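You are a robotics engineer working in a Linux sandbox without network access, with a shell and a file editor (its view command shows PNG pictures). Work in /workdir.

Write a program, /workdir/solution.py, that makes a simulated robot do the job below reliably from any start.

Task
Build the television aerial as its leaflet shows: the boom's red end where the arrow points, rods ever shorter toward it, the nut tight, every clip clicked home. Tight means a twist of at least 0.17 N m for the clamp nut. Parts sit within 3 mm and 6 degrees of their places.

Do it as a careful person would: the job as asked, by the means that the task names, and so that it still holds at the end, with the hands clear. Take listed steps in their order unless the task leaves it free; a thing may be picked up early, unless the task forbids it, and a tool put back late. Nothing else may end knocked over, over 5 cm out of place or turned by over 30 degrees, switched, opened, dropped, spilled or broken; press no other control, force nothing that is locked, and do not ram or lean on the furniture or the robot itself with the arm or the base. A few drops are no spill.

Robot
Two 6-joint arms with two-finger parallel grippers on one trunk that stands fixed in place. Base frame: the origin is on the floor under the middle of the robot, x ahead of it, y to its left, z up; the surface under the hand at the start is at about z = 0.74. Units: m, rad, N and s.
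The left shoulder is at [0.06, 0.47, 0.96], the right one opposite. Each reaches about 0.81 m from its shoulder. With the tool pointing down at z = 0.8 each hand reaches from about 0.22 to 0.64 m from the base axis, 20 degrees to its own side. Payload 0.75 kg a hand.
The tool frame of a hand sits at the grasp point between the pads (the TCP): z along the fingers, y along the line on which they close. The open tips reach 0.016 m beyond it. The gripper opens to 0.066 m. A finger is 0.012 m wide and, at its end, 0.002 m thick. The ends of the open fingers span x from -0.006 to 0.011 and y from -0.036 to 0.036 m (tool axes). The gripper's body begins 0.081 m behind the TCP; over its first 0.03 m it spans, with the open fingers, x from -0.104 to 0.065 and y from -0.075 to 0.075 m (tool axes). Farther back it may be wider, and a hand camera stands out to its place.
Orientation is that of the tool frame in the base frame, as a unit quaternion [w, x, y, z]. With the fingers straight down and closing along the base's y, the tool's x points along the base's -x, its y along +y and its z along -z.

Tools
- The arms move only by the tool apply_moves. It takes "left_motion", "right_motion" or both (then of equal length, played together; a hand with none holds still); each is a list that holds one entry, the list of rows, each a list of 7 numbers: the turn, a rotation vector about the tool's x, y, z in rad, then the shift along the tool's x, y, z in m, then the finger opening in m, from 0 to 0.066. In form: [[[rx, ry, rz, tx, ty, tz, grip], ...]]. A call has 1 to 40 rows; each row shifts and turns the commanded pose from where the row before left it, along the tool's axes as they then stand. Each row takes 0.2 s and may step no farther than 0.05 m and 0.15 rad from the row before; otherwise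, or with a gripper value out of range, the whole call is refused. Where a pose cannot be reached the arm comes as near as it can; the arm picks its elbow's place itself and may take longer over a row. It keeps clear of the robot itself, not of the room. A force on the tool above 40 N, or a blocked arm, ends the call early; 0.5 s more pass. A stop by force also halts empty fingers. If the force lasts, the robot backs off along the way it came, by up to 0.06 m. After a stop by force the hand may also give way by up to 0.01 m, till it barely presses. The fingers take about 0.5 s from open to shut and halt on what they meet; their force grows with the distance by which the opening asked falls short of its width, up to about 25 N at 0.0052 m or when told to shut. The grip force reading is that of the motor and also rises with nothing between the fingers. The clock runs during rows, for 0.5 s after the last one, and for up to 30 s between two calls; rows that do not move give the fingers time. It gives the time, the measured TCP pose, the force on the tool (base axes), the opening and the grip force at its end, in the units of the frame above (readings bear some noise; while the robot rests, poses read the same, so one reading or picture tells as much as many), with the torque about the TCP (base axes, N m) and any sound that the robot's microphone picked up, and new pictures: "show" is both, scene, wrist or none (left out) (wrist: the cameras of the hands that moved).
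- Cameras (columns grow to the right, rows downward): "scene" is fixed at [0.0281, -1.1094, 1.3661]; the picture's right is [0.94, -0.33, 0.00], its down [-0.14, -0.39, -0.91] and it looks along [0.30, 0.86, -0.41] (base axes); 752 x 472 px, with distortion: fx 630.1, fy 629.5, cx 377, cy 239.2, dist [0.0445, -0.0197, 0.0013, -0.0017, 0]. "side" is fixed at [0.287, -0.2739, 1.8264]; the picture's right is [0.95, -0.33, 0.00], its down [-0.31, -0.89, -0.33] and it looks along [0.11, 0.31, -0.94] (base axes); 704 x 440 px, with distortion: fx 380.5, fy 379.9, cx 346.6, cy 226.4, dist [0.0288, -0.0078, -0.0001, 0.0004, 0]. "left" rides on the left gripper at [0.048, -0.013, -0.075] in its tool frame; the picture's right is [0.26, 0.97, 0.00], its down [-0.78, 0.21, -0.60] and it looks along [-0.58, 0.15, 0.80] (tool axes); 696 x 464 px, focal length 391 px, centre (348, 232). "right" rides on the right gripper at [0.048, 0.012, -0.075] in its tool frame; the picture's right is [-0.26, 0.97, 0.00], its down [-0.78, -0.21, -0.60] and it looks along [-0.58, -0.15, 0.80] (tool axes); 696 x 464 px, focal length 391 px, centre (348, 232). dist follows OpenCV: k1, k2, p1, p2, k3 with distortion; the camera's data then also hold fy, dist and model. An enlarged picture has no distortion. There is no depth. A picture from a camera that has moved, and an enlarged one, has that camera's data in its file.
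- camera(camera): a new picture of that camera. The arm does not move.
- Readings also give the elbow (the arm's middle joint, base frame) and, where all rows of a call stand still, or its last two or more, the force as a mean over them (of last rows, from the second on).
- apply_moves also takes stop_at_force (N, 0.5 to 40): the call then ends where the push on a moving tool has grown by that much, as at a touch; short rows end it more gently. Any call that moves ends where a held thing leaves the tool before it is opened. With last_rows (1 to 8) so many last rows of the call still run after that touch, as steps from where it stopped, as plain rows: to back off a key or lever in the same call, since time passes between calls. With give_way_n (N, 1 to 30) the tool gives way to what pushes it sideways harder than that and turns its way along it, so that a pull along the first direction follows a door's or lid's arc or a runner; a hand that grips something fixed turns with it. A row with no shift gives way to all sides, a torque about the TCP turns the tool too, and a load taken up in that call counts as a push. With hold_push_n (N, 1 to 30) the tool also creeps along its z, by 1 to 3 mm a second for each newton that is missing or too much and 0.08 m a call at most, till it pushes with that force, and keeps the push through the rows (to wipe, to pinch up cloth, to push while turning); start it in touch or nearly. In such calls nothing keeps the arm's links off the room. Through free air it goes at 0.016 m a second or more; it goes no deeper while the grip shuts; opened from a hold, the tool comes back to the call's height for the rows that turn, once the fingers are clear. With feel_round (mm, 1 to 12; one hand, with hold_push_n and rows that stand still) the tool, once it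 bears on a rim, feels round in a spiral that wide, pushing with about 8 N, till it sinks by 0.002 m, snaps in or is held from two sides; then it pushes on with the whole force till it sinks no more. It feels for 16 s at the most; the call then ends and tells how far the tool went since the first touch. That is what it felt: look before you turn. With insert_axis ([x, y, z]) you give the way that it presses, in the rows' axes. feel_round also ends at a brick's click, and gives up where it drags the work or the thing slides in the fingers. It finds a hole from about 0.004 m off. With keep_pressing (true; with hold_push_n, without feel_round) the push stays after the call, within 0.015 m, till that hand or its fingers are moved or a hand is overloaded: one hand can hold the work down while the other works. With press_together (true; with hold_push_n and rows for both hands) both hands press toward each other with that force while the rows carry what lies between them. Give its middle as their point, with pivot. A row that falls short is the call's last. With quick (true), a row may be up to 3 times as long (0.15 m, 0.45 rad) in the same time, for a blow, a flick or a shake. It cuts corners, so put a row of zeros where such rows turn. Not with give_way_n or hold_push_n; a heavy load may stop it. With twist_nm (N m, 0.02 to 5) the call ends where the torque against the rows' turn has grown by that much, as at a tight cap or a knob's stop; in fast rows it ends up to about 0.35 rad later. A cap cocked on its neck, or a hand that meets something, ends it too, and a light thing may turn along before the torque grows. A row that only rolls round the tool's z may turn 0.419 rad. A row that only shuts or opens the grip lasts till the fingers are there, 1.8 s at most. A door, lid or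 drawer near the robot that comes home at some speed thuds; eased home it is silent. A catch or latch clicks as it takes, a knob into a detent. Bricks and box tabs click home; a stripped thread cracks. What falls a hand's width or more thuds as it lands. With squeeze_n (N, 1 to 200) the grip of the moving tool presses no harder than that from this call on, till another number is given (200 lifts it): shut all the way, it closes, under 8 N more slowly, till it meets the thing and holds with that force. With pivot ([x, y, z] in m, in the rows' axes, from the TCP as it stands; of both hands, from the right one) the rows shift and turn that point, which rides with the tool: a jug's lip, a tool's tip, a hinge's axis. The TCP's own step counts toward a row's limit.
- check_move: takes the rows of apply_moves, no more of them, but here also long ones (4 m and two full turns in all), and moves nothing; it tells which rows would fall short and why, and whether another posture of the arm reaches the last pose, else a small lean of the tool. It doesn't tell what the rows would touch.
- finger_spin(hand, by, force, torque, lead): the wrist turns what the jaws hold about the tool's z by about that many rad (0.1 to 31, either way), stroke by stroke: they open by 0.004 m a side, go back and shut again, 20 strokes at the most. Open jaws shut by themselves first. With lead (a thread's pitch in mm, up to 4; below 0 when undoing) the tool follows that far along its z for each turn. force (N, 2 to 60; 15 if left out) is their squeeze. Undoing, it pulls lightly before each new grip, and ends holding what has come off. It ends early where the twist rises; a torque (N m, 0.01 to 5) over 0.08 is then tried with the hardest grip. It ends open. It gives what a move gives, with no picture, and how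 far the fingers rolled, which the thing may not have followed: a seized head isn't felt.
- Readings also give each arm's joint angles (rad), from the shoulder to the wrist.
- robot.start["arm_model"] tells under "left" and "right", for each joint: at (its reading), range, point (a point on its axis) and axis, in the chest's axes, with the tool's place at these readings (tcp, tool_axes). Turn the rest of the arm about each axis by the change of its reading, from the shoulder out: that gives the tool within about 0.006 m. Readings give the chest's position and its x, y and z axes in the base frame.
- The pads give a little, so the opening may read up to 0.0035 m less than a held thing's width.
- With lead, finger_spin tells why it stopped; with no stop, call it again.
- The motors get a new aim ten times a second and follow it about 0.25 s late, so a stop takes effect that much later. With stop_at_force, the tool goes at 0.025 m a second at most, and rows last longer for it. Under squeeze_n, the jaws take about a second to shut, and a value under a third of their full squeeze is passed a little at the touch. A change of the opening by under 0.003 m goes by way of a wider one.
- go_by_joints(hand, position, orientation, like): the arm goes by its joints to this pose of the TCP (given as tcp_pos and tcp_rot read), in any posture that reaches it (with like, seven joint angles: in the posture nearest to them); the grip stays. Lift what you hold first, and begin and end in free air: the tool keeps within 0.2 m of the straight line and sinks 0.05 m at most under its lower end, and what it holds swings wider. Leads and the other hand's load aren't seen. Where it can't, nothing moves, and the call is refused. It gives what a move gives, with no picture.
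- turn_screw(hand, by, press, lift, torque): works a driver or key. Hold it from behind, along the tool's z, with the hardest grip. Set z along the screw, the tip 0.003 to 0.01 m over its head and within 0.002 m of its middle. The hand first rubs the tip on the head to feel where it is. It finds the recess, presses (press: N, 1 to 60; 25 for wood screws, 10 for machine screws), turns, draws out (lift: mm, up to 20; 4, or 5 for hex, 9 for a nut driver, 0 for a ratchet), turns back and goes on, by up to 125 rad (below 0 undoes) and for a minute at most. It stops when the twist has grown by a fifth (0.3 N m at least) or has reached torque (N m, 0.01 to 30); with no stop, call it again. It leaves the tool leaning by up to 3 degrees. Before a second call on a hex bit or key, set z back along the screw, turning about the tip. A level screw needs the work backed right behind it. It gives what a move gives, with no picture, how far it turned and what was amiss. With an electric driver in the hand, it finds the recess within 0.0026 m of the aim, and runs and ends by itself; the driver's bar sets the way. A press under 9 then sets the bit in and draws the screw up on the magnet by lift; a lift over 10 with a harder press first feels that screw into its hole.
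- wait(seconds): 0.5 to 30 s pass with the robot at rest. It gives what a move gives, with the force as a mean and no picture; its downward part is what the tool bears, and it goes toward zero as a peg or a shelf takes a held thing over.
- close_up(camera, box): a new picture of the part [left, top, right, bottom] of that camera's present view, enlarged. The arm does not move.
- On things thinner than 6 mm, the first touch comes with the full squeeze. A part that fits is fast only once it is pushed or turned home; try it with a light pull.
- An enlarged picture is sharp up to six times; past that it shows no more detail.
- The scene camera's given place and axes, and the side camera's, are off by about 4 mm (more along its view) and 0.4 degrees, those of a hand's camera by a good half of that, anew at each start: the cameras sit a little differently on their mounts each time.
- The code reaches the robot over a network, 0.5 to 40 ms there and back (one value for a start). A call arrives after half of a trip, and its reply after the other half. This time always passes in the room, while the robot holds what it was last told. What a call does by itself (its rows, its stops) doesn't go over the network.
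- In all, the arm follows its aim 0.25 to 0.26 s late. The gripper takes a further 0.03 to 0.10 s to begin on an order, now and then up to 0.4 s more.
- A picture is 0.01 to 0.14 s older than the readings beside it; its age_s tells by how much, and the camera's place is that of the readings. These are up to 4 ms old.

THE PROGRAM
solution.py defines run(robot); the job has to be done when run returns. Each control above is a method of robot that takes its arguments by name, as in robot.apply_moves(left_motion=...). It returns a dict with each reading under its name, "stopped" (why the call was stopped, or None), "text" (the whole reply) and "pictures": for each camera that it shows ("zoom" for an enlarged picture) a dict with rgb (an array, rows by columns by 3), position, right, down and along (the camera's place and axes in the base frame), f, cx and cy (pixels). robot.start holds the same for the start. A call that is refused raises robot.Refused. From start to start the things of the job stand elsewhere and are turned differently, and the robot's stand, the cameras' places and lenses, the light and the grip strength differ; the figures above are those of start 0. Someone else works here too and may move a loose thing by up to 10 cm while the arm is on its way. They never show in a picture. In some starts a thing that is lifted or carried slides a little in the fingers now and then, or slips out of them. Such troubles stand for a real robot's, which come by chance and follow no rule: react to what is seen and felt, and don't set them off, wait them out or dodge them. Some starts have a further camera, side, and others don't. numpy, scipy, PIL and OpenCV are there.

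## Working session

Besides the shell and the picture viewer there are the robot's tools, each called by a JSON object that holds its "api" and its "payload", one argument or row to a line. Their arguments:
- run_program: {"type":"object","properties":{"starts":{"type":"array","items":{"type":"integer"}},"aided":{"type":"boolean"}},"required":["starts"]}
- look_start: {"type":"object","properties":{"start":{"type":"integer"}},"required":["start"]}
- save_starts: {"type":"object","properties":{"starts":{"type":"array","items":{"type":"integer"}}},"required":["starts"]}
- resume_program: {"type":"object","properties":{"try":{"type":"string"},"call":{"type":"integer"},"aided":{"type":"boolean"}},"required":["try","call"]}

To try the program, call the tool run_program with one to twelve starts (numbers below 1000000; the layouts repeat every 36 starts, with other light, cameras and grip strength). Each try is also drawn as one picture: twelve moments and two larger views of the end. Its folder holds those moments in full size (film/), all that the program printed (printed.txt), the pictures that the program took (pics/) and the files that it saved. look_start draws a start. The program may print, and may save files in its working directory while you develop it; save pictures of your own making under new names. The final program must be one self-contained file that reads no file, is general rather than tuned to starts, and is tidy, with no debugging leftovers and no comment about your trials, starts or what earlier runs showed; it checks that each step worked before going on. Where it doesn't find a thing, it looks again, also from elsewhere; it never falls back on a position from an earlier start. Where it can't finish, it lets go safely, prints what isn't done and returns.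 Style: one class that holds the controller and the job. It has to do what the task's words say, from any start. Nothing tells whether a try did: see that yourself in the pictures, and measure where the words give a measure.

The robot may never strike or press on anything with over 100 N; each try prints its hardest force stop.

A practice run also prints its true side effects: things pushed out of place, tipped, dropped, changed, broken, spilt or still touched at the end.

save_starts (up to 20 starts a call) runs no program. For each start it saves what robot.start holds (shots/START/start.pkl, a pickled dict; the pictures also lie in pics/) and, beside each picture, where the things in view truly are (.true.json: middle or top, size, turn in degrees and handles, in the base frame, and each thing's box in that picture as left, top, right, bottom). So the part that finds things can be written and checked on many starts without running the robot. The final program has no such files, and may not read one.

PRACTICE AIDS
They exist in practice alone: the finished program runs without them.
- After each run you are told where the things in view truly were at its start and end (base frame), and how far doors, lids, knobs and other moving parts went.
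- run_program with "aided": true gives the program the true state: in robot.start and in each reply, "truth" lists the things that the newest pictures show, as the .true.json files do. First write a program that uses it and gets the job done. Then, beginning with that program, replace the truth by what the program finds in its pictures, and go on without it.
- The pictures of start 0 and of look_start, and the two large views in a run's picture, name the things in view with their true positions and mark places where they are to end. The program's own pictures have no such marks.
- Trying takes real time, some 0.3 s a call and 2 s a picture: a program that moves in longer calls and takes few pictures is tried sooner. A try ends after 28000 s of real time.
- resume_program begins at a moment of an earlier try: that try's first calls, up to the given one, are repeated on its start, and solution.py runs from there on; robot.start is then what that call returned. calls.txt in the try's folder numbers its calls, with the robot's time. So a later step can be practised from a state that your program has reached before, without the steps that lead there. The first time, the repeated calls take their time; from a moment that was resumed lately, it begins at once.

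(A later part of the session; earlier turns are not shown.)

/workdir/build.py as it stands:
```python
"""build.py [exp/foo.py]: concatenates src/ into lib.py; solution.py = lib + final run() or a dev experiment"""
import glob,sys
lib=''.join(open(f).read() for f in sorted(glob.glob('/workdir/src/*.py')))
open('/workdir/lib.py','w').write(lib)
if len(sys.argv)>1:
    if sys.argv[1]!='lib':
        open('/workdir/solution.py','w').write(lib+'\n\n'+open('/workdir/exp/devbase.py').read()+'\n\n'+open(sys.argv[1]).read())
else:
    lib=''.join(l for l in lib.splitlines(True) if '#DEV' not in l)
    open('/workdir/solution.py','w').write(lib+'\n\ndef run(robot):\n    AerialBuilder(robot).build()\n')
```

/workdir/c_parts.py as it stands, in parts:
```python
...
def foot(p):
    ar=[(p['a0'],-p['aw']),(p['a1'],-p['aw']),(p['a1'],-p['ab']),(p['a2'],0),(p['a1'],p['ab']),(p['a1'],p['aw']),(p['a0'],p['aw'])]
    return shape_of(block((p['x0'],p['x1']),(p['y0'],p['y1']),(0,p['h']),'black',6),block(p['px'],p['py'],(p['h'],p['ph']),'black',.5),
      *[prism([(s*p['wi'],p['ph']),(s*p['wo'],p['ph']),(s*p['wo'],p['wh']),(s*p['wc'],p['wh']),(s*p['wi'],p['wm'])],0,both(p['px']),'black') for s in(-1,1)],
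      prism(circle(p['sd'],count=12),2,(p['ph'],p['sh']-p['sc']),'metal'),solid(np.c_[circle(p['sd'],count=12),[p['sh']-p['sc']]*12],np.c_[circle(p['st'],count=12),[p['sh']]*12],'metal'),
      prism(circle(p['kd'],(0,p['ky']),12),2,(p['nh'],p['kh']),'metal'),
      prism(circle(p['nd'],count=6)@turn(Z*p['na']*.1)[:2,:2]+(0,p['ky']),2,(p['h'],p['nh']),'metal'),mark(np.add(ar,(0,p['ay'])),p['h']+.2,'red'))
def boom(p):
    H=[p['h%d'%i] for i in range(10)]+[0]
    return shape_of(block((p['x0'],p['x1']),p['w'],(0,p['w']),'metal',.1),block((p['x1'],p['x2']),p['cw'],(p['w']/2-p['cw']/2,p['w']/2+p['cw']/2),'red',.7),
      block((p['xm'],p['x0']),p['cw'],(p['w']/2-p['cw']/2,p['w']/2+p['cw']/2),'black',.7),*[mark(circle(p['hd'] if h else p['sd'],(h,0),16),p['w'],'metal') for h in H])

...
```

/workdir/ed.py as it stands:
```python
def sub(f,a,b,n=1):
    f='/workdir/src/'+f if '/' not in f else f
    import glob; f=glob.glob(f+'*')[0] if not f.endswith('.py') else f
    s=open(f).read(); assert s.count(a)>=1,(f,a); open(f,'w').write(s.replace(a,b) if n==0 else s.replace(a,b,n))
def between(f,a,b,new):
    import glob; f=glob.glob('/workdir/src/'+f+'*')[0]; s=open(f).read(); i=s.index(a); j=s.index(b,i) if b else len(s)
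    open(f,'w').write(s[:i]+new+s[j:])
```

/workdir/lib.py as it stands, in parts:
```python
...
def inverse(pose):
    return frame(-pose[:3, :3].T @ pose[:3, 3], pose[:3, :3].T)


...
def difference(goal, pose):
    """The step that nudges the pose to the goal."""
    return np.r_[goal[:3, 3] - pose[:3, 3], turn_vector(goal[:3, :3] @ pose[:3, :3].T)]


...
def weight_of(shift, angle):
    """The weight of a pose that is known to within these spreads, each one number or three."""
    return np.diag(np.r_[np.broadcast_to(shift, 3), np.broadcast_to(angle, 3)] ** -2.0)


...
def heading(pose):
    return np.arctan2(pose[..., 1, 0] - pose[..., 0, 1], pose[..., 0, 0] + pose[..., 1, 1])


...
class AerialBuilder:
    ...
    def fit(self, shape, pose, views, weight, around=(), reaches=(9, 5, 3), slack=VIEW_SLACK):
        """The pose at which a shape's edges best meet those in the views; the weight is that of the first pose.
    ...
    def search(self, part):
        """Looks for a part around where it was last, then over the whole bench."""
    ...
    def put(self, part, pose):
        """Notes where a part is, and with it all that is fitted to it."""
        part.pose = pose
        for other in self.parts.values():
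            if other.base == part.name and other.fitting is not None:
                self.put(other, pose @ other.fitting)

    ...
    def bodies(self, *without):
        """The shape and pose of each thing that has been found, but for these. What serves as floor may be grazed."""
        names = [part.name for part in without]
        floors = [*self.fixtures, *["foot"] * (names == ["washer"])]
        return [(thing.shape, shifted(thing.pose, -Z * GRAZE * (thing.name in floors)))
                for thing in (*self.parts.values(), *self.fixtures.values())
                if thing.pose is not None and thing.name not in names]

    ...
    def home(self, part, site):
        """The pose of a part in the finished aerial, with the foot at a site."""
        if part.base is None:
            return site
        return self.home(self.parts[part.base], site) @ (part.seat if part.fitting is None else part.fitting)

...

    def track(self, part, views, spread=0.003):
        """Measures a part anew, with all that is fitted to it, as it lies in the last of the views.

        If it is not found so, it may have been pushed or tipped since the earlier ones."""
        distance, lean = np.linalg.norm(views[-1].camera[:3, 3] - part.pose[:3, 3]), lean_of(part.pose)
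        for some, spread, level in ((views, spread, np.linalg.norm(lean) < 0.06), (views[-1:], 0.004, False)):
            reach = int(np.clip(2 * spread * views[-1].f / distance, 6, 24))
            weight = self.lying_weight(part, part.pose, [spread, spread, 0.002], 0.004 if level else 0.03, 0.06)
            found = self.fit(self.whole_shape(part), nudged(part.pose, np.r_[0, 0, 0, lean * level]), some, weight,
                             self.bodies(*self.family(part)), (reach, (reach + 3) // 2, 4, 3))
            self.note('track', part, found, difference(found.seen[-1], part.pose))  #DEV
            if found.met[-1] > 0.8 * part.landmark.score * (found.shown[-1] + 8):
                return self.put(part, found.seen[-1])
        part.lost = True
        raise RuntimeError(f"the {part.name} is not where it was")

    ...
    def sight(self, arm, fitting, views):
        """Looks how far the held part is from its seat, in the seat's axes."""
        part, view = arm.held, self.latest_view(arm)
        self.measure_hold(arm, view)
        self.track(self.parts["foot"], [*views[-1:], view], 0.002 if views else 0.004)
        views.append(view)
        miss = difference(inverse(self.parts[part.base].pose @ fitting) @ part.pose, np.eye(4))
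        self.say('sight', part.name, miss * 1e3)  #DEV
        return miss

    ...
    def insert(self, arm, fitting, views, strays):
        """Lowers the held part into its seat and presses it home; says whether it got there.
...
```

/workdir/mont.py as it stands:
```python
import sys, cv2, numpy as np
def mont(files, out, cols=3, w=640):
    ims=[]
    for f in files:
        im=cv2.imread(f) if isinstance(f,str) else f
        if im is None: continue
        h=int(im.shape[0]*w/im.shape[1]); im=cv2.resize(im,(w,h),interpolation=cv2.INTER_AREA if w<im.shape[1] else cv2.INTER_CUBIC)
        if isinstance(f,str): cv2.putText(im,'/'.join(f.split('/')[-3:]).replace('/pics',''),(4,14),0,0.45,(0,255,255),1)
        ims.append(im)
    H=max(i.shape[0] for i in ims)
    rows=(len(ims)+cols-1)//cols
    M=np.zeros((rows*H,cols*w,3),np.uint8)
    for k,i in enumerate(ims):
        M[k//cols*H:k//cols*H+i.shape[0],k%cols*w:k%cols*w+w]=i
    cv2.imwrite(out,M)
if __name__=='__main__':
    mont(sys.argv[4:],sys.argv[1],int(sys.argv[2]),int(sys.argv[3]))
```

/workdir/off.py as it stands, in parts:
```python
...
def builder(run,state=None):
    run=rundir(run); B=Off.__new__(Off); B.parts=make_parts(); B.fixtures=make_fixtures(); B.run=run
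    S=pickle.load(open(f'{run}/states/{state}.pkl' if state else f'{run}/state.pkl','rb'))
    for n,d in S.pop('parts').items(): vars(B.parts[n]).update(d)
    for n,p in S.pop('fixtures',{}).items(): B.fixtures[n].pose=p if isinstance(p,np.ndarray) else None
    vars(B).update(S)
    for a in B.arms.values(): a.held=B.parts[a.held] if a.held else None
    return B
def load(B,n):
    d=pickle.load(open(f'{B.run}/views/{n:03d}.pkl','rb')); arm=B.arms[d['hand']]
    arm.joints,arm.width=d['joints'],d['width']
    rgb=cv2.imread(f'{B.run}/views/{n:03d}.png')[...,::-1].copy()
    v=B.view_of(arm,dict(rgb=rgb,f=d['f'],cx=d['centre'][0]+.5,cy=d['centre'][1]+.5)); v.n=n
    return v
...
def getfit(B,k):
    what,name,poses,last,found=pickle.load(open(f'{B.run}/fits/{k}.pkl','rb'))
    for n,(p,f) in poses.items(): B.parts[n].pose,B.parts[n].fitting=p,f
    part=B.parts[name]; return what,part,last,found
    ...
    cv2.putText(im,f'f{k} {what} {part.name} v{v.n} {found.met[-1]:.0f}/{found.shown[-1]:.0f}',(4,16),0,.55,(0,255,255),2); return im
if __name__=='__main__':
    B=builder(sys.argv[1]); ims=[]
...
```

View /workdir/tmp/m.png

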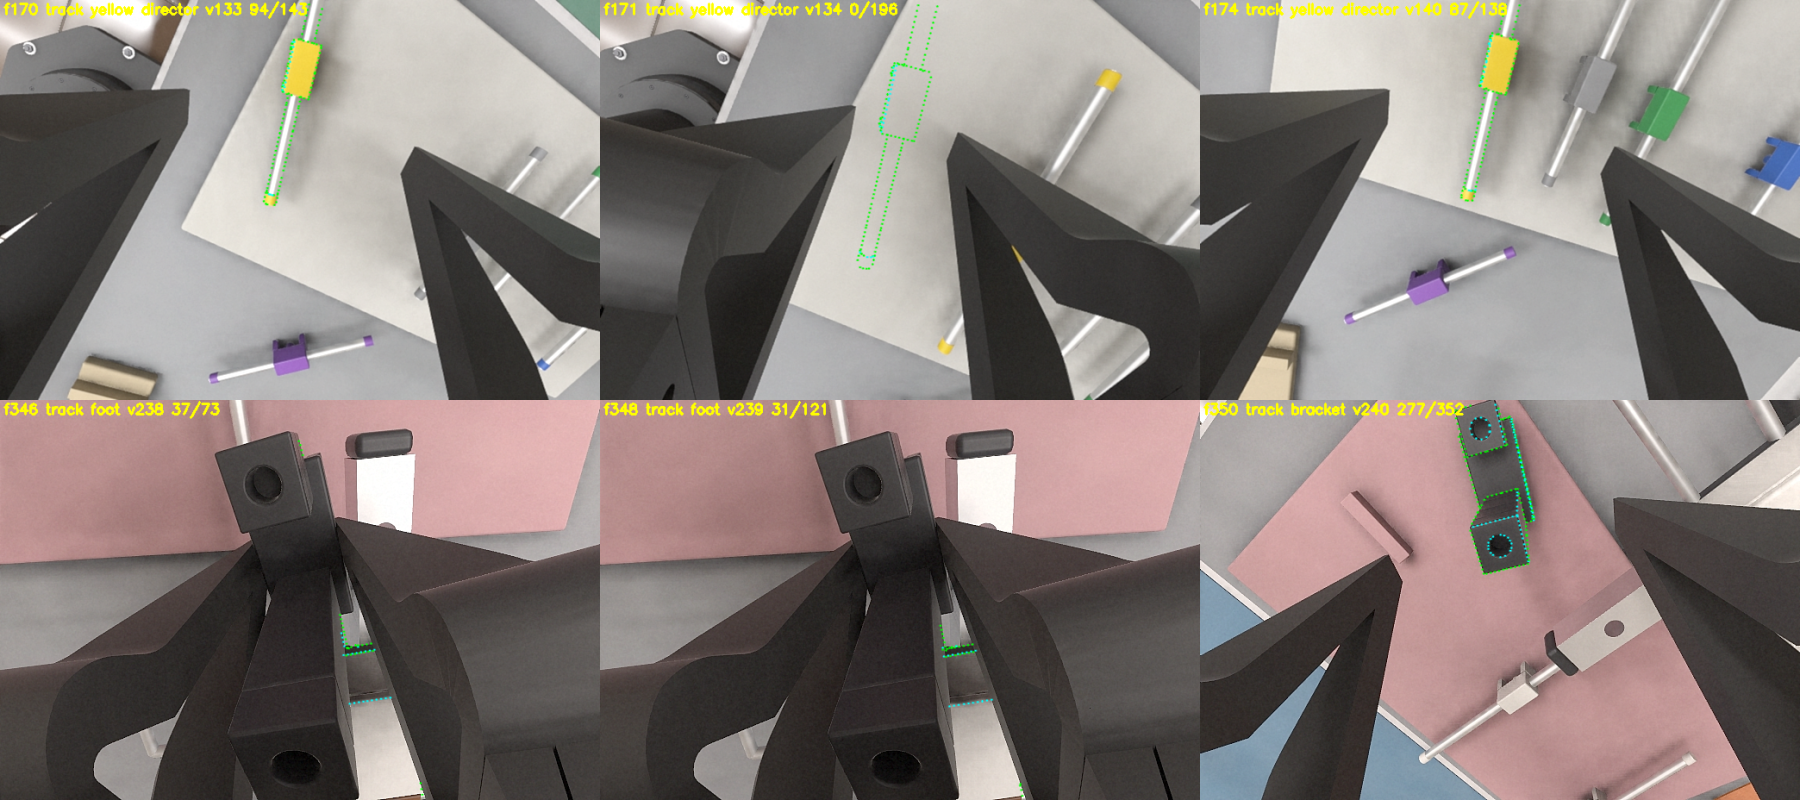

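```bash
cd /workdir && export OMP_NUM_THREADS=1 && cat > tseat.py <<'EOF'
import re,glob,sys,collections,numpy as np
rows=collections.defaultdict(list)
for d in sorted(sum((glob.glob(f'runs/{r}_*') for r in sys.argv[1:]),[])):
    cur=None
    for l in open(d+'/log.txt'):
        m=re.search(r'\] seat (.*?) (left|right) ([\d.]+) \[(.*)\]',l)
        if m: cur=dict(d=d[5:],name=m[1],cost=m[3],dir=m[4],shown=[],n=0); rows[re.sub('.* director','director',m[1])].append(cur); continue
        if not cur: continue
        m=re.search(r'track foot v .* ([\d.]+) of (\d+)',l)
        if m: last=int(m[2])
        if ' sight ' in l: cur['n']+=1; cur['shown'].append(last)
        if 'DONE' in l or 'TROUBLE' in l: cur['end']='ok' if 'DONE' in l else l.split('TROUBLE')[1].strip()[:40]; cur=None
for k,v in rows.items():
    v=[c for c in v if c['n']]; n=np.array([c['n'] for c in v]); print(k,len(v),'sights',np.percentile(n,[50,90,100]),'min shown',np.percentile([min(c['shown']) for c in v],[0,10,50]),[(c['d'],c['n'],c.get('end')) for c in v if c.get('end')!='ok' or c['n']>16])
for c in rows['bracket']:
    if c['n']: print(c['d'],c['cost'],c['dir'],c['n'],min(c['shown']),max(c['shown']),c.get('end'))
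EOF
python3 tseat.py 050 051 052 053 | cut -c1-420
```

```text
knob 42 sights [ 5.  26.9 36. ] min shown [333.  434.3 732. ] [('050_start24', 2, 'the knob is not in the fingers as it sho'), ('050_start24', 29, 'the knob does not go home'), ('050_start24', 24, 'the knob does not go home'), ('050_start24', 26, 'the knob does not go home'), ('050_start24', 28, 'the knob does not go home'), ('050_start24', 23, 'the knob does not go home'), ('050_start24', 24, 'the knob does not go h
boom 30 sights [7. 9. 9.] min shown [232.  243.5 265. ] []
washer 30 sights [ 6.  11.1 15. ] min shown [516.  543.3 593.5] []
nut 30 sights [ 5.   8.2 10. ] min shown [546.  618.4 673. ] []
director 249 sights [ 3.  9. 30.] min shown [337.  574.4 800. ] [('051_start56', 30, 'ok'), ('052_start52', 19, 'ok'), ('053_start74', 18, 'ok')]
dipole 28 sights [ 4.  9. 11.] min shown [189.  198.2 726. ] []
balun 28 sights [ 5.5 11.  12. ] min shown [575.  599.8 637.5] []
cover 28 sights [ 6.5 14.3 41. ] min shown [393.  419.1 561. ] [('051_start31', 20, 'ok'), ('051_start63', 41, 'ok')]
bracket 28 sights [ 3.  6. 31.] min shown [ 73.  202.6 258. ] [('053_start55', 31, 'the foot is not where it was')]
low reflector 27 sights [3.  7.4 8. ] min shown [388.  395.6 447. ] []
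high reflector 27 sights [ 4.  7. 10.] min shown [649.  698.6 753. ] []
050_start21 0.133    0.     0.1 -100.  3 274 382 ok
050_start22 0.13    0.9   -0.2 -100.  3 241 347 ok
050_start23 0.131   -0.6    0.9 -100.  3 249 352 ok
050_start25 0.123    0.9    0.3 -100.  2 276 335 ok
050_start26 0.132    0.1    0.6 -100.  3 258 304 ok
051_start28 1.97  -0.2  13.8 -99.  4 362 490 ok
051_start29 0.154   -0.9    0.  -100.  3 236 333 ok
051_start30 0.122   -0.3    0.7 -100.  3 247 366 ok
051_start31 0.124   -0.2    0.9 -100.  5 256 351 ok
051_start32 0.124   -0.6    0.3 -100.  3 237 342 ok
051_start56 0.133   -0.6    0.6 -100.  4 330 370 ok
051_start60 0.34   -1.2    0.4 -100.  5 286 393 ok
051_start63 0.149   -1.5    1.3 -100.  6 258 352 ok
052_start35 0.16    0.2    0.4 -100.  2 307 359 ok
052_start42 0.291   -0.     0.3 -100.  3 356 432 ok
052_start44 0.457   -0.7    0.3 -100.  3 254 379 ok
052_start46 0.177   -1.1    0.5 -100.  2 279 346 ok
052_start52 1.2   0.2 -12.6 -99.2 4 146 272 ok
052_start54 3.46  -1.  -25.9 -96.6 4 148 247 ok
053_start55 2.49  -0.3 -12.7 -99.2 31 73 240 the foot is not where it was
053_start55 4.34   1.  -13.1 -99.1 2 226 286 ok
053_start69 0.126   -0.2    0.3 -100.  4 305 362 ok
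053_start70 0.13   -1.1    0.7 -100.  6 244 357 ok
053_start72 0.172   -0.1    0.5 -100.  3 277 399 ok
053_start73 1.6   0.4  13.4 -99.1 8 365 476 ok
053_start74 0.122    0.3   -0.1 -100.  3 261 365 ok
053_start75 0.776  -1.1 -12.8 -99.2 3 232 358 ok
053_start76 13.3   3.3  51.  -86.  4 352 498 ok
```

```bash
cd /workdir && export OMP_NUM_THREADS=1 && grep -B12 -m1 "f298" runs/053_start55/log.txt | grep "track foot\|sight" | cut -c1-120; python3 off.py 053_start55 f294 f296 f298 f306 f318 f324 f334 f344 f358
```

```text
[1023.6 c527]  f290 track foot v [211] 0.43 of 176 [-0.2  0.4  0.4  7.   1.8  7. ]
[1023.6 c527] sight bracket [ 0.7  0.9  7.7 -1.6 -1.4 -6.5]
[1026.1 c530]  f292 track foot v [210, 212] 0.51 of 153 [  0.1   1.   -0.5 -12.   -1.6   4.3]
[1026.1 c530] sight bracket [ -2.6   0.4  15.4   0.1 -13.3  -2.8]
[1027.5 c532]  f294 track foot v [212, 213] 0.47 of 157 [-1.  -0.2 -0.4 -2.9  3.3 11.6]
[1027.5 c532] sight bracket [ -1.8   2.5  13.4  -1.8  -3.1 -15.8]
[1028.6 c534]  f296 track foot v [213, 214] 0.46 of 170 [-0.3 -0.2 -0.2 -0.1 -1.2  5.2]
[1028.6 c534] sight bracket [-0.8  1.  11.4  3.7  3.  -9.8]
[1030.9 c536]  f298 track foot v [214, 215] 0.43 of 144 [-0.1 -1.   0.5  5.7  0.3 10.8]
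```

View /workdir/tmp/m.png

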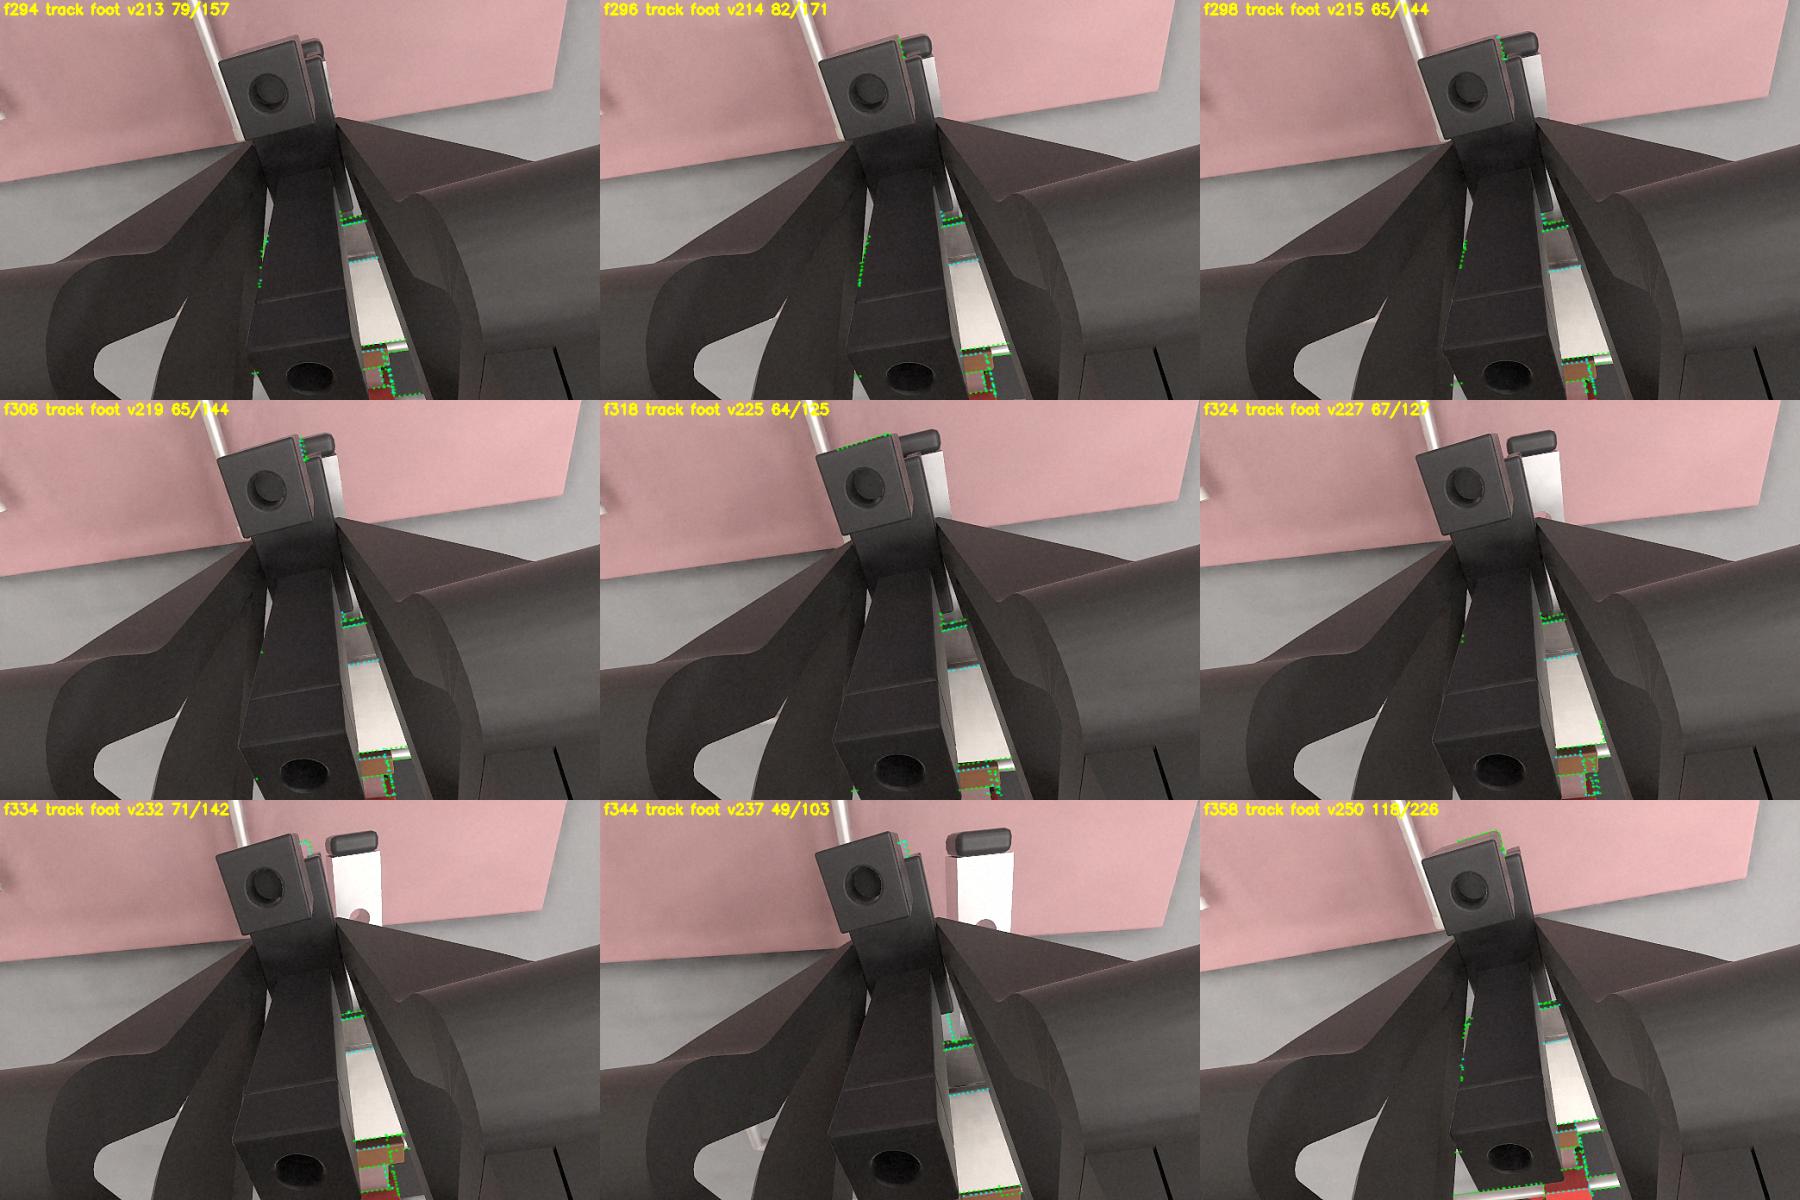

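```bash
cd /workdir && export OMP_NUM_THREADS=1 && cat > tyaw.py <<'EOF'
from off import *
import re
for run in sys.argv[1:]:
    B=builder(run); out=[]
    for l in open(B.run+'/log.txt'):
        m=re.search(r' f(\d+) check (boom|washer|nut|red director|orange director|green director|dipole) v \[(\d+)\]',l)
        if not m: continue
        what,p,last,found=getfit(B,int(m[1])); v=[load(B,int(m[3]))]; foot,boom=B.parts['foot'],B.parts['boom']
        w=weight_of(0.001,[0.01,0.01,0.02])
        a=B.fit(foot.shape,foot.pose,v,w,B.bodies(foot)); b=B.fit(boom.shape,boom.pose,v,w,B.bodies(boom))
        d=difference(inverse(a.seen[0])@b.seen[0],boom.fitting)
        out.append('%s %.0f(%.1f,%.1f|%.2f,%.2f)'%(m[2][:3],d[5]*1e3,d[0]*1e3,d[1]*1e3,a.score,b.score))
    print(run[-11:],' '.join(out),flush=True)
EOF
python3 tyaw.py runs/053_* runs/052_start{42,44,52,54} | cut -c1-260
```

```text
053_start55 boo 7(0.1,-0.2|0.73,0.86) was 8(-0.0,-0.1|0.74,0.86) nut 9(-0.5,-1.3|0.64,0.78) nut 11(-0.6,-1.8|0.64,0.82) red 7(-1.1,-0.8|0.67,0.78) ora 7(-0.2,0.3|0.67,0.88) gre 6(0.7,-0.0|0.64,0.85) dip 7(-0.7,0.2|0.61,0.72)
053_start69 boo -4(-1.0,0.2|0.68,0.74) was 6(-0.1,0.2|0.63,0.85) nut 5(-1.0,0.9|0.69,0.87) nut 6(-1.0,-0.8|0.69,0.80) red 4(-1.8,-0.5|0.68,0.76) ora 5(-1.1,0.6|0.66,0.87) gre 5(-0.2,-0.6|0.64,0.82) dip 3(-1.5,0.1|0.62,0.70)
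053_start70 boo -2(-0.1,0.2|0.64,0.77) was 1(0.8,-0.3|0.69,0.86) nut -2(-0.5,1.7|0.65,0.86) nut 2(0.2,-1.8|0.69,0.74) red -0(-0.5,-1.2|0.63,0.74) ora -1(0.3,0.4|0.68,0.82) gre 1(-0.3,-1.1|0.59,0.85) dip 2(0.1,0.5|0.00,0.76)
053_start72 boo -3(-0.9,0.3|0.58,0.62) was 0(0.4,0.1|0.60,0.82) nut 2(0.4,0.1|0.63,0.82) nut -0(-0.3,-1.5|0.64,0.77) red -1(-0.9,-0.4|0.64,0.74) ora -2(-0.3,0.6|0.62,0.81) gre -4(0.8,1.0|0.60,0.80) dip -1(-0.5,0.4|0.58,0.66)
053_start73 boo -4(0.1,-0.0|0.66,0.75) was -3(0.5,-0.3|0.74,0.78) nut -1(0.3,-0.3|0.77,0.79) nut 1(0.1,-2.0|0.69,0.82) red -3(-0.3,1.9|0.65,0.81) ora -1(0.6,0.2|0.68,0.84) gre -2(1.0,-0.8|0.66,0.78) dip -3(-0.7,-0.5|0.65,0.68)
053_start74 boo 1(0.2,-0.2|0.70,0.86) was 2(-0.1,-0.1|0.67,0.86) nut 2(-0.1,-0.3|0.71,0.88) nut -5(-0.3,0.3|0.71,0.74) red -4(-0.8,0.1|0.72,0.88) ora -2(-0.3,0.3|0.64,0.74) gre -2(0.5,-0.8|0.56,0.80) dip -0(-0.1,0.0|0.00,0.71)
053_start75 boo 1(-0.1,0.0|0.65,0.88) was -1(0.0,-0.3|0.65,0.84) nut 2(-0.2,-0.1|0.65,0.82) nut -1(-0.7,0.5|0.69,0.70) red 5(-1.8,-1.2|0.62,0.74) ora 1(-0.4,0.7|0.73,0.77) gre 6(-1.1,0.1|0.58,0.87) dip 1(-1.4,-0.2|0.59,0.64)
053_start76 boo 0(0.1,-0.2|0.68,0.92) was 0(-0.1,-0.2|0.74,0.88) nut 1(0.5,-0.3|0.79,0.87) nut 1(-0.4,-1.9|0.72,0.74) red 4(-0.7,-1.9|0.67,0.78) ora -0(-0.0,0.2|0.70,0.86) gre -2(-1.5,-0.2|0.62,0.88) dip -2(-0.5,-0.1|0.65,0.70)
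052_start42 boo -2(0.0,0.2|0.69,0.87) was -1(-0.3,0.4|0.69,0.87) nut -2(0.2,0.3|0.74,0.84) nut -3(-1.0,-0.7|0.72,0.82) red -1(-1.4,-1.1|0.66,0.78) ora 1(-0.5,0.3|0.70,0.77) gre -1(-1.0,0.5|0.60,0.74) dip -3(-1.4,-0.2|0.66,0.65)
052_start44 boo 1(0.1,0.1|0.64,0.84) was -0(-0.1,0.1|0.68,0.86) nut 2(-1.1,0.7|0.69,0.88) nut 1(-0.9,-0.1|0.65,0.82) red -1(-1.5,-0.2|0.64,0.79) ora -1(-0.5,0.6|0.61,0.69) gre 1(-0.8,0.5|0.61,0.67) dip 0(0.1,0.2|0.00,0.67)
052_start52 boo -20(-0.0,-0.0|0.63,0.76) was -17(0.3,-0.1|0.70,0.90) nut -15(0.9,0.0|0.69,0.88) nut -17(-0.3,-1.6|0.69,0.69) red -14(-0.4,-1.6|0.66,0.79) ora -16(0.3,0.5|0.67,0.85) gre -14(-1.6,-0.1|0.59,0.86) dip -11(-0.4,-0.1|0.62,0.65)
052_start54 boo 3(0.3,-0.2|0.64,0.84) was 2(-0.3,-0.2|0.63,0.85) nut 6(-0.1,-0.3|0.71,0.85) nut 6(-1.0,-1.8|0.68,0.73) red 7(-1.4,-1.7|0.64,0.78) ora -2(0.4,1.4|0.59,0.85) gre 2(-0.4,0.4|0.57,0.79) dip 7(-1.5,-0.6|0.63,0.64)
```

```bash
cd /workdir && export OMP_NUM_THREADS=1 && cat > tmp/e76.py <<'EOF'
import sys; sys.path.insert(0,'/workdir')
from ed import *
sub('70','''    def track(self, part, views, spread=0.003):''','''    def track(self, part, views, spread=0.003, yaw=0.06):''')
sub('70','''        for some, spread, level in ((views, spread, np.linalg.norm(lean) < 0.06), (views[-1:], 0.004, False)):
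''','''        tries = (views, spread, yaw, np.linalg.norm(lean) < 0.06), (views[-1:], 0.004, 0.06, False)
        for some, spread, yaw, level in tries:
''')
sub('70','0.004 if level else 0.03, 0.06)','0.004 if level else 0.03, yaw)')
sub('70','''[*views[-1:], view], 0.002 if views else 0.004)''','''[*views[-1:], view], 0.002 if views else 0.004, 0.005)''')
EOF
python3 tmp/e76.py && python3 build.py lib && cat > tdrift.py <<'EOF'
"""replay the tracking of the foot through a seating, with several yaw priors; prints the seat's position per view"""
from off import *
import re
class Q(Off):
    def note(self,what,part,found,step): self.sc=found.met[-1]/(found.shown[-1]+8); self.k+=1
def seqs(run,name):
    cur=None
    for l in open(run+'/log.txt'):
        if re.search(r'\] seat '+name,l): cur=[]; continue
        if cur is None: continue
        m=re.search(r' f(\d+) track foot v',l)
        if m: f=int(m[1]); cur.append(f) if not cur or cur[-1]!=f-1 else None
        if 'DONE' in l or 'TROUBLE' in l: yield cur; cur=None
def replay(B,fs,name,yaw):
    out=[]
    for i,f in enumerate(fs):
        keep=B.parts['foot'].pose
        what,foot,last,found=getfit(B,f); p=B.parts[name]
        if i: B.put(foot,keep)
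        views=[load(B,n) for n in last[1]]; B.k=0
        try: B.track(foot,views,0.002 if len(views)>1 else 0.004,yaw)
        except RuntimeError: B.sc=-1
        out.append((*(B.home(p,foot.pose)[:2,3]*1e3),heading(foot.pose)*1e3,B.sc,B.k))
    return np.array(out)
if __name__=='__main__':
    B=builder(sys.argv[1]); B.__class__=Q; name=sys.argv[2]
    for fs in seqs(B.run,name):
        r=[replay(B,fs,name,y) for y in (0.06,0.005,0.002)]
        for f,*x in zip(fs,*r): print(f,*['| %.1f %.1f %.0f %.2f %d'%tuple(a) for a in x])
EOF
python3 tdrift.py 053_start55 bracket
```

```text
284 | 421.3 -268.5 1613 0.45 1 | 419.6 -268.5 1602 0.52 1 | 419.6 -268.5 1601 0.54 1
286 | 421.9 -268.7 1618 0.42 1 | 419.5 -268.8 1601 0.49 1 | 419.5 -268.8 1601 0.48 1
288 | 422.8 -270.3 1626 0.42 1 | 419.3 -270.1 1601 0.56 1 | 419.3 -270.1 1601 0.54 1
290 | 424.0 -270.3 1633 0.43 1 | 419.8 -270.4 1602 0.54 1 | 419.8 -270.4 1602 0.57 1
292 | 424.9 -268.5 1637 0.51 1 | 419.8 -268.8 1601 0.57 1 | 419.8 -268.8 1602 0.59 1
294 | 426.3 -268.3 1649 0.47 1 | 419.8 -268.8 1601 0.59 1 | 419.8 -268.9 1602 0.57 1
296 | 427.0 -268.5 1654 0.46 1 | 419.4 -269.0 1601 0.63 1 | 419.4 -269.0 1601 0.63 1
298 | 428.9 -269.6 1665 0.43 1 | 420.1 -269.6 1602 0.58 1 | 420.2 -269.8 1602 0.59 1
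300 | 431.4 -269.9 1684 0.48 1 | 420.1 -270.4 1604 0.62 1 | 420.1 -270.4 1604 0.62 1
302 | 429.3 -268.1 1673 0.46 1 | 419.8 -268.6 1604 0.64 1 | 419.9 -268.6 1604 0.63 1
304 | 426.8 -267.8 1658 0.48 1 | 419.6 -268.5 1605 0.64 1 | 419.6 -268.5 1605 0.63 1
306 | 427.5 -268.2 1660 0.43 1 | 419.8 -268.7 1605 0.63 1 | 419.8 -268.8 1605 0.63 1
308 | 425.9 -268.5 1659 0.46 1 | 420.3 -269.0 1605 0.65 1 | 420.2 -269.0 1605 0.65 1
310 | 426.3 -267.7 1653 0.47 1 | 419.9 -268.4 1607 0.59 1 | 419.9 -268.3 1606 0.59 1
312 | 427.4 -267.9 1660 0.49 1 | 419.9 -268.6 1607 0.62 1 | 419.9 -268.6 1607 0.63 1
314 | 427.4 -268.1 1660 0.42 1 | 419.9 -268.6 1607 0.67 1 | 419.9 -268.6 1607 0.67 1
316 | 429.7 -268.8 1674 0.42 1 | 420.1 -269.6 1607 0.67 1 | 420.1 -269.6 1607 0.67 1
318 | 431.8 -270.7 1691 0.48 1 | 420.1 -270.2 1607 0.67 1 | 420.1 -270.2 1607 0.70 1
320 | 433.4 -267.4 1703 0.47 2 | 420.0 -268.4 1606 0.65 1 | 420.0 -268.4 1606 0.63 1
323 | 436.1 -267.1 1725 0.49 2 | 420.1 -268.6 1606 0.68 1 | 420.1 -268.6 1606 0.69 1
326 | 437.2 -267.2 1730 0.47 1 | 420.1 -269.0 1607 0.69 1 | 420.1 -269.0 1607 0.70 1
328 | 439.0 -267.4 1744 0.48 1 | 420.3 -269.3 1608 0.65 1 | 420.3 -269.3 1608 0.65 1
330 | 439.3 -267.5 1749 0.43 1 | 420.3 -268.8 1606 0.63 1 | 420.3 -268.8 1606 0.63 1
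332 | 437.5 -267.0 1738 0.51 1 | 419.9 -268.5 1606 0.58 1 | 419.9 -268.5 1607 0.58 1
334 | 437.1 -267.0 1738 0.48 1 | 420.1 -268.6 1608 0.67 1 | 420.1 -268.6 1607 0.66 1
336 | 439.0 -266.6 1749 0.46 1 | 420.1 -268.6 1606 0.66 1 | 420.1 -268.6 1606 0.66 1
338 | 440.1 -266.5 1755 0.45 1 | 420.4 -268.6 1608 0.68 1 | 420.4 -268.6 1608 0.66 1
340 | 441.2 -266.6 1760 0.48 1 | 420.2 -269.0 1608 0.66 1 | 420.2 -269.0 1608 0.66 1
342 | 442.2 -266.3 1776 0.46 1 | 420.0 -268.8 1607 0.66 1 | 420.0 -268.8 1607 0.66 1
344 | 442.3 -266.5 1785 0.45 1 | 420.2 -268.9 1607 0.59 1 | 420.2 -268.9 1606 0.61 1
346 | 444.2 -266.8 1765 0.46 1 | 420.3 -268.9 1606 0.55 1 | 420.3 -268.9 1606 0.54 1
348 | 444.2 -266.8 1765 -1.00 2 | 420.1 -268.5 1607 0.57 1 | 420.1 -268.5 1606 0.58 1
356 | 425.4 -268.4 1635 0.50 1 | 425.3 -268.4 1634 0.50 1 | 425.4 -268.4 1634 0.49 1
358 | 425.4 -268.1 1634 0.50 1 | 425.4 -268.1 1634 0.51 1 | 425.4 -268.0 1634 0.50 1
```

```bash
cd /workdir && export OMP_NUM_THREADS=1 && cat > tdrift2.py <<'EOF'
from tdrift import *
import collections
S=collections.defaultdict(list)
for run in sys.argv[1:]:
    B=builder(run); B.__class__=Q
    for name in list(B.parts)[1:]:
        for fs in seqs(B.run,name):
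            if len(fs)<2: continue
            fs=fs[:-1][:8]
            a,b=[replay(B,fs,name,y) for y in (0.06,0.005)]
            d=np.hypot(*(a-b)[:,:2].T).max(); ds=(b-a)[:,3].mean()
            S[re.sub('.* director','director',name)].append((d,ds,(a[:,4]>1).sum(),(b[:,4]>1).sum()))
            if d>0.6 or abs(ds)>0.02: print(run[-11:],name,len(fs),'diff %.1f score %+.3f'%(d,ds),'second tries',(a[:,4]>1).sum(),(b[:,4]>1).sum(),flush=True)
for k,v in S.items(): v=np.array(v); print(k,len(v),'maxdiff %.2f'%v[:,0].max(),'score %+.4f'%v[:,1].mean(),v[:,2:].sum(0))
EOF
(timeout 500 python3 tdrift2.py runs/053_start{55,69,73,74,76} runs/051_start63 > tmp/d1.txt 2>&1 &); timeout 500 python3 tdrift2.py runs/052_start{42,52,54} runs/051_start{31,56,28} > tmp/d2.txt 2>&1; sleep 15; cat tmp/d1.txt tmp/d2.txt
```

```text
053_start55 bracket 8 diff 8.8 score +0.111 second tries 0 0
knob 6 maxdiff 0.30 score +0.0001 [0. 0.]
boom 6 maxdiff 0.10 score -0.0011 [0. 0.]
washer 6 maxdiff 0.10 score +0.0007 [0. 0.]
nut 6 maxdiff 0.04 score +0.0006 [0. 0.]
director 48 maxdiff 0.10 score +0.0009 [0. 0.]
dipole 6 maxdiff 0.06 score +0.0028 [0. 0.]
balun 6 maxdiff 0.02 score +0.0013 [0. 0.]
cover 6 maxdiff 0.03 score -0.0017 [0. 0.]
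bracket 7 maxdiff 8.79 score +0.0154 [1. 1.]
low reflector 6 maxdiff 0.07 score -0.0004 [0. 0.]
high reflector 6 maxdiff 0.05 score -0.0003 [0. 0.]
knob 6 maxdiff 0.03 score -0.0011 [0. 0.]
boom 6 maxdiff 0.07 score -0.0024 [0. 0.]
washer 6 maxdiff 0.08 score -0.0001 [0. 0.]
nut 6 maxdiff 0.08 score +0.0014 [0. 0.]
director 48 maxdiff 0.46 score +0.0001 [1. 1.]
dipole 6 maxdiff 0.06 score -0.0002 [0. 0.]
balun 6 maxdiff 0.03 score -0.0014 [0. 0.]
cover 6 maxdiff 0.05 score -0.0001 [0. 0.]
bracket 6 maxdiff 0.16 score -0.0003 [0. 0.]
low reflector 6 maxdiff 0.33 score +0.0001 [0. 0.]
high reflector 6 maxdiff 0.06 score +0.0025 [0. 0.]
```

```bash
cd /workdir && for r in 051_start63 051_start31; do awk '/\] seat cover/{p=1} p{print} /DONE cover/{p=0}' runs/$r/log.txt | grep "seat\|sight\|ROBOT\|rests\|check\|gripped" | cut -c1-90; done
```

```text
[1038.5 c560] seat cover right 0.23 [  -0.4    1.2 -100. ]
[1049.5 c564] gripped cover 38.1 39 20.8
[1055.1 c567] sight cover [ -0.2  -3.6  32.4 -54.3   7.6   8.9]
[1056.2 c569] sight cover [-1.2 -0.2 18.4 42.  -0.8  0.1]
[1057.9 c571] sight cover [  1.   -2.   13.  -50.2   4.9  -3.4]
[1059.4 c573] sight cover [-1.1  0.9 10.8  1.5  3.2  0.1]
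[1061.8 c575] sight cover [-1.1  1.1  6.8 16.3  1.   2.6]
[1064.6 c578] sight cover [ -0.8   0.7  19.7 -44.2   1.1  -5.4]
[1066.1 c580] sight cover [-0.7  0.5 14.4 40.8 -0.9  4. ]
[1067.6 c582] sight cover [ 0.6 -1.5 12.5  5.1 -2.1  2.1]
[1070.2 c584] sight cover [-1.   0.8  6.8 13.   7.9  5.1]
[1073.0 c587] sight cover [-1.6  0.9 19.8  4.2  2.4 -1.4]
[1074.1 c589] sight cover [-1.9  1.1 16.   2.5  1.3 -1. ]
[1075.3 c591] sight cover [ -1.4   0.6  13.7 -39.9   4.   -3.6]
[1077.8 c593] sight cover [-1.8  0.4  7.3 52.4  5.6 10.4]
[1080.5 c596] sight cover [-1.2  0.6 19.5  4.   0.7  3. ]
[1083.4 c598] sight cover [-1.5  1.   6.7 11.3  5.4  0.2]
[1086.0 c601] sight cover [-1.   2.3 19.8  3.3  2.2  1.2]
[1087.1 c603] sight cover [-0.8  1.7 16.1  8.3  3.1  0.8]
[1088.2 c605] sight cover [-1.   0.8 13.2  6.   0.7  1. ]
[1090.5 c607] sight cover [-1.2  1.1  6.5  4.9 -2.4  8.2]
[1093.2 c610] sight cover [ -0.7   0.9  18.6 -46.7   3.6  -0. ]
[1094.7 c612] sight cover [-1.3  0.4 13.4 41.9 -4.3  6.8]
[1096.2 c614] sight cover [ 0.7 -1.9 11.7 34.9  1.8  6.7]
[1098.3 c616] sight cover [  0.7  -1.2   7.4 -12.5   9.6  -3.8]
[1101.2 c619] sight cover [-1.   2.9 19.  33.5  3.3 -3.8]
[1102.5 c621] sight cover [  0.3  -0.3  14.7 -38.4   4.    0.9]
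[1103.8 c623] sight cover [-0.1  1.1 11.5  0.1  1.6 -0.7]
[1106.1 c625] sight cover [-0.3  1.2  6.2  9.4  5.3  7.9]
[1107.8 c627] sight cover [ -0.3   1.1   5.7 -15.8   7.1   8.9]
[1110.3 c630] sight cover [-0.6  0.9 20.  42.4 -3.9  3.1]
[1111.8 c632] sight cover [ 0.3 -0.3 14.9  5.4  4.5  3.6]
[1114.5 c634] sight cover [  1.2   1.3   6.9 -72.3   8.1 -10.1]
[1117.4 c637] sight cover [-0.4  0.  18.6 44.5  1.6  0.6]
[1118.9 c639] sight cover [ 0.8 -2.1 13.6 -1.1  0.1 -0.8]
[1120.2 c641] sight cover [ 0.4  0.  12.2  0.2 -0.8  0.9]
[1122.5 c643] sight cover [ 0.3  1.3  5.5 28.   0.3  1.5]
[1125.2 c646] sight cover [-1.   2.3 19.9 -5.6 -1.2  1.9]
[1126.5 c648] sight cover [ 0.1  1.  15.1 -1.1  2.1 -3.4]
[1129.2 c650] sight cover [0.7 0.1 2.8 5.9 4.9 1.6]
[1130.8 c652] sight cover [0.8 0.1 0.9 2.2 3.7 2.6]
[1132.4 c654] sight cover [0.6 0.2 0.8 1.8 3.  0.8]
[1134.0 c656] sight cover [0.7 0.2 0.6 9.8 1.  1. ]
[1135.6 c657]    ROBOT ['heard: snap']
[1140.3 c661]  f383 check cover v [262] 0.83 of 154 [ 0.  -0.1  0.3 13.7  0.6 -0.6]
[977.0 c545] seat cover right 0.148 [   0.3    0.8 -100. ]
[987.3 c550] gripped cover 41.9 43 21.8
[992.8 c553] sight cover [ -1.4   1.   35.4  20.5 -16.4  14.9]
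[994.0 c555] sight cover [-1.   1.3 19.2 10.4 -3.2  1.1]
[995.0 c557] sight cover [-0.8 -0.  15.1  6.4  5.3  0.5]
[997.4 c559] sight cover [ -0.6   0.5   6.1   0.7 -11.6  -7.7]
[999.0 c561] sight cover [ -0.8   0.8   6.    1.5 -14.4  -4.6]
[1001.5 c564] sight cover [ 0.4  1.  18.8 -3.5 -0.2 -0.2]
[1004.3 c566] sight cover [-0.3  1.7  5.9  3.2 -8.6 -3.5]
[1007.0 c569] sight cover [-0.5 -0.1 19.7  6.3  2.1 -0.7]
[1009.8 c571] sight cover [-1.1  0.5  6.2  3.1  5.1 -3.6]
[1011.5 c573] sight cover [-1.1  0.6  6.   6.7 -4.8 -1.6]
[1014.1 c576] sight cover [ 0.3 -0.2 20.4  0.3  2.5  0.3]
[1016.9 c578] sight cover [ 0.1  1.   5.9  4.7 -1.1  5.2]
[1018.5 c580] sight cover [-0.1  1.4  5.9  2.6 -4.1 -0.8]
[1020.9 c583] sight cover [-0.6  0.5 19.4  0.3  0.2 -1. ]
[1023.7 c585] sight cover [-0.8  2.6  5.9  7.5 -8.7  4.1]
[1026.5 c588] sight cover [ 0.6  2.8 18.  -2.2  1.   2.6]
[1027.7 c590] sight cover [-1.   3.6 15.6  8.3  5.1  1.9]
[1029.0 c592] sight cover [ 0.1  1.1 11.9  6.7  2.9  1.8]
[1031.0 c594] sight cover [ 0.7 -0.4  2.6  5.1  1.8  1.1]
[1032.7 c596] sight cover [ 0.7 -0.5  0.2  1.7  0.   2. ]
[1034.0 c597]    ROBOT ['heard: snap']
[1037.8 c601]  f338 check cover v [235] 0.79 of 152 [-0.1  0.1 -0.2  6.2 10.  -2.6]
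```

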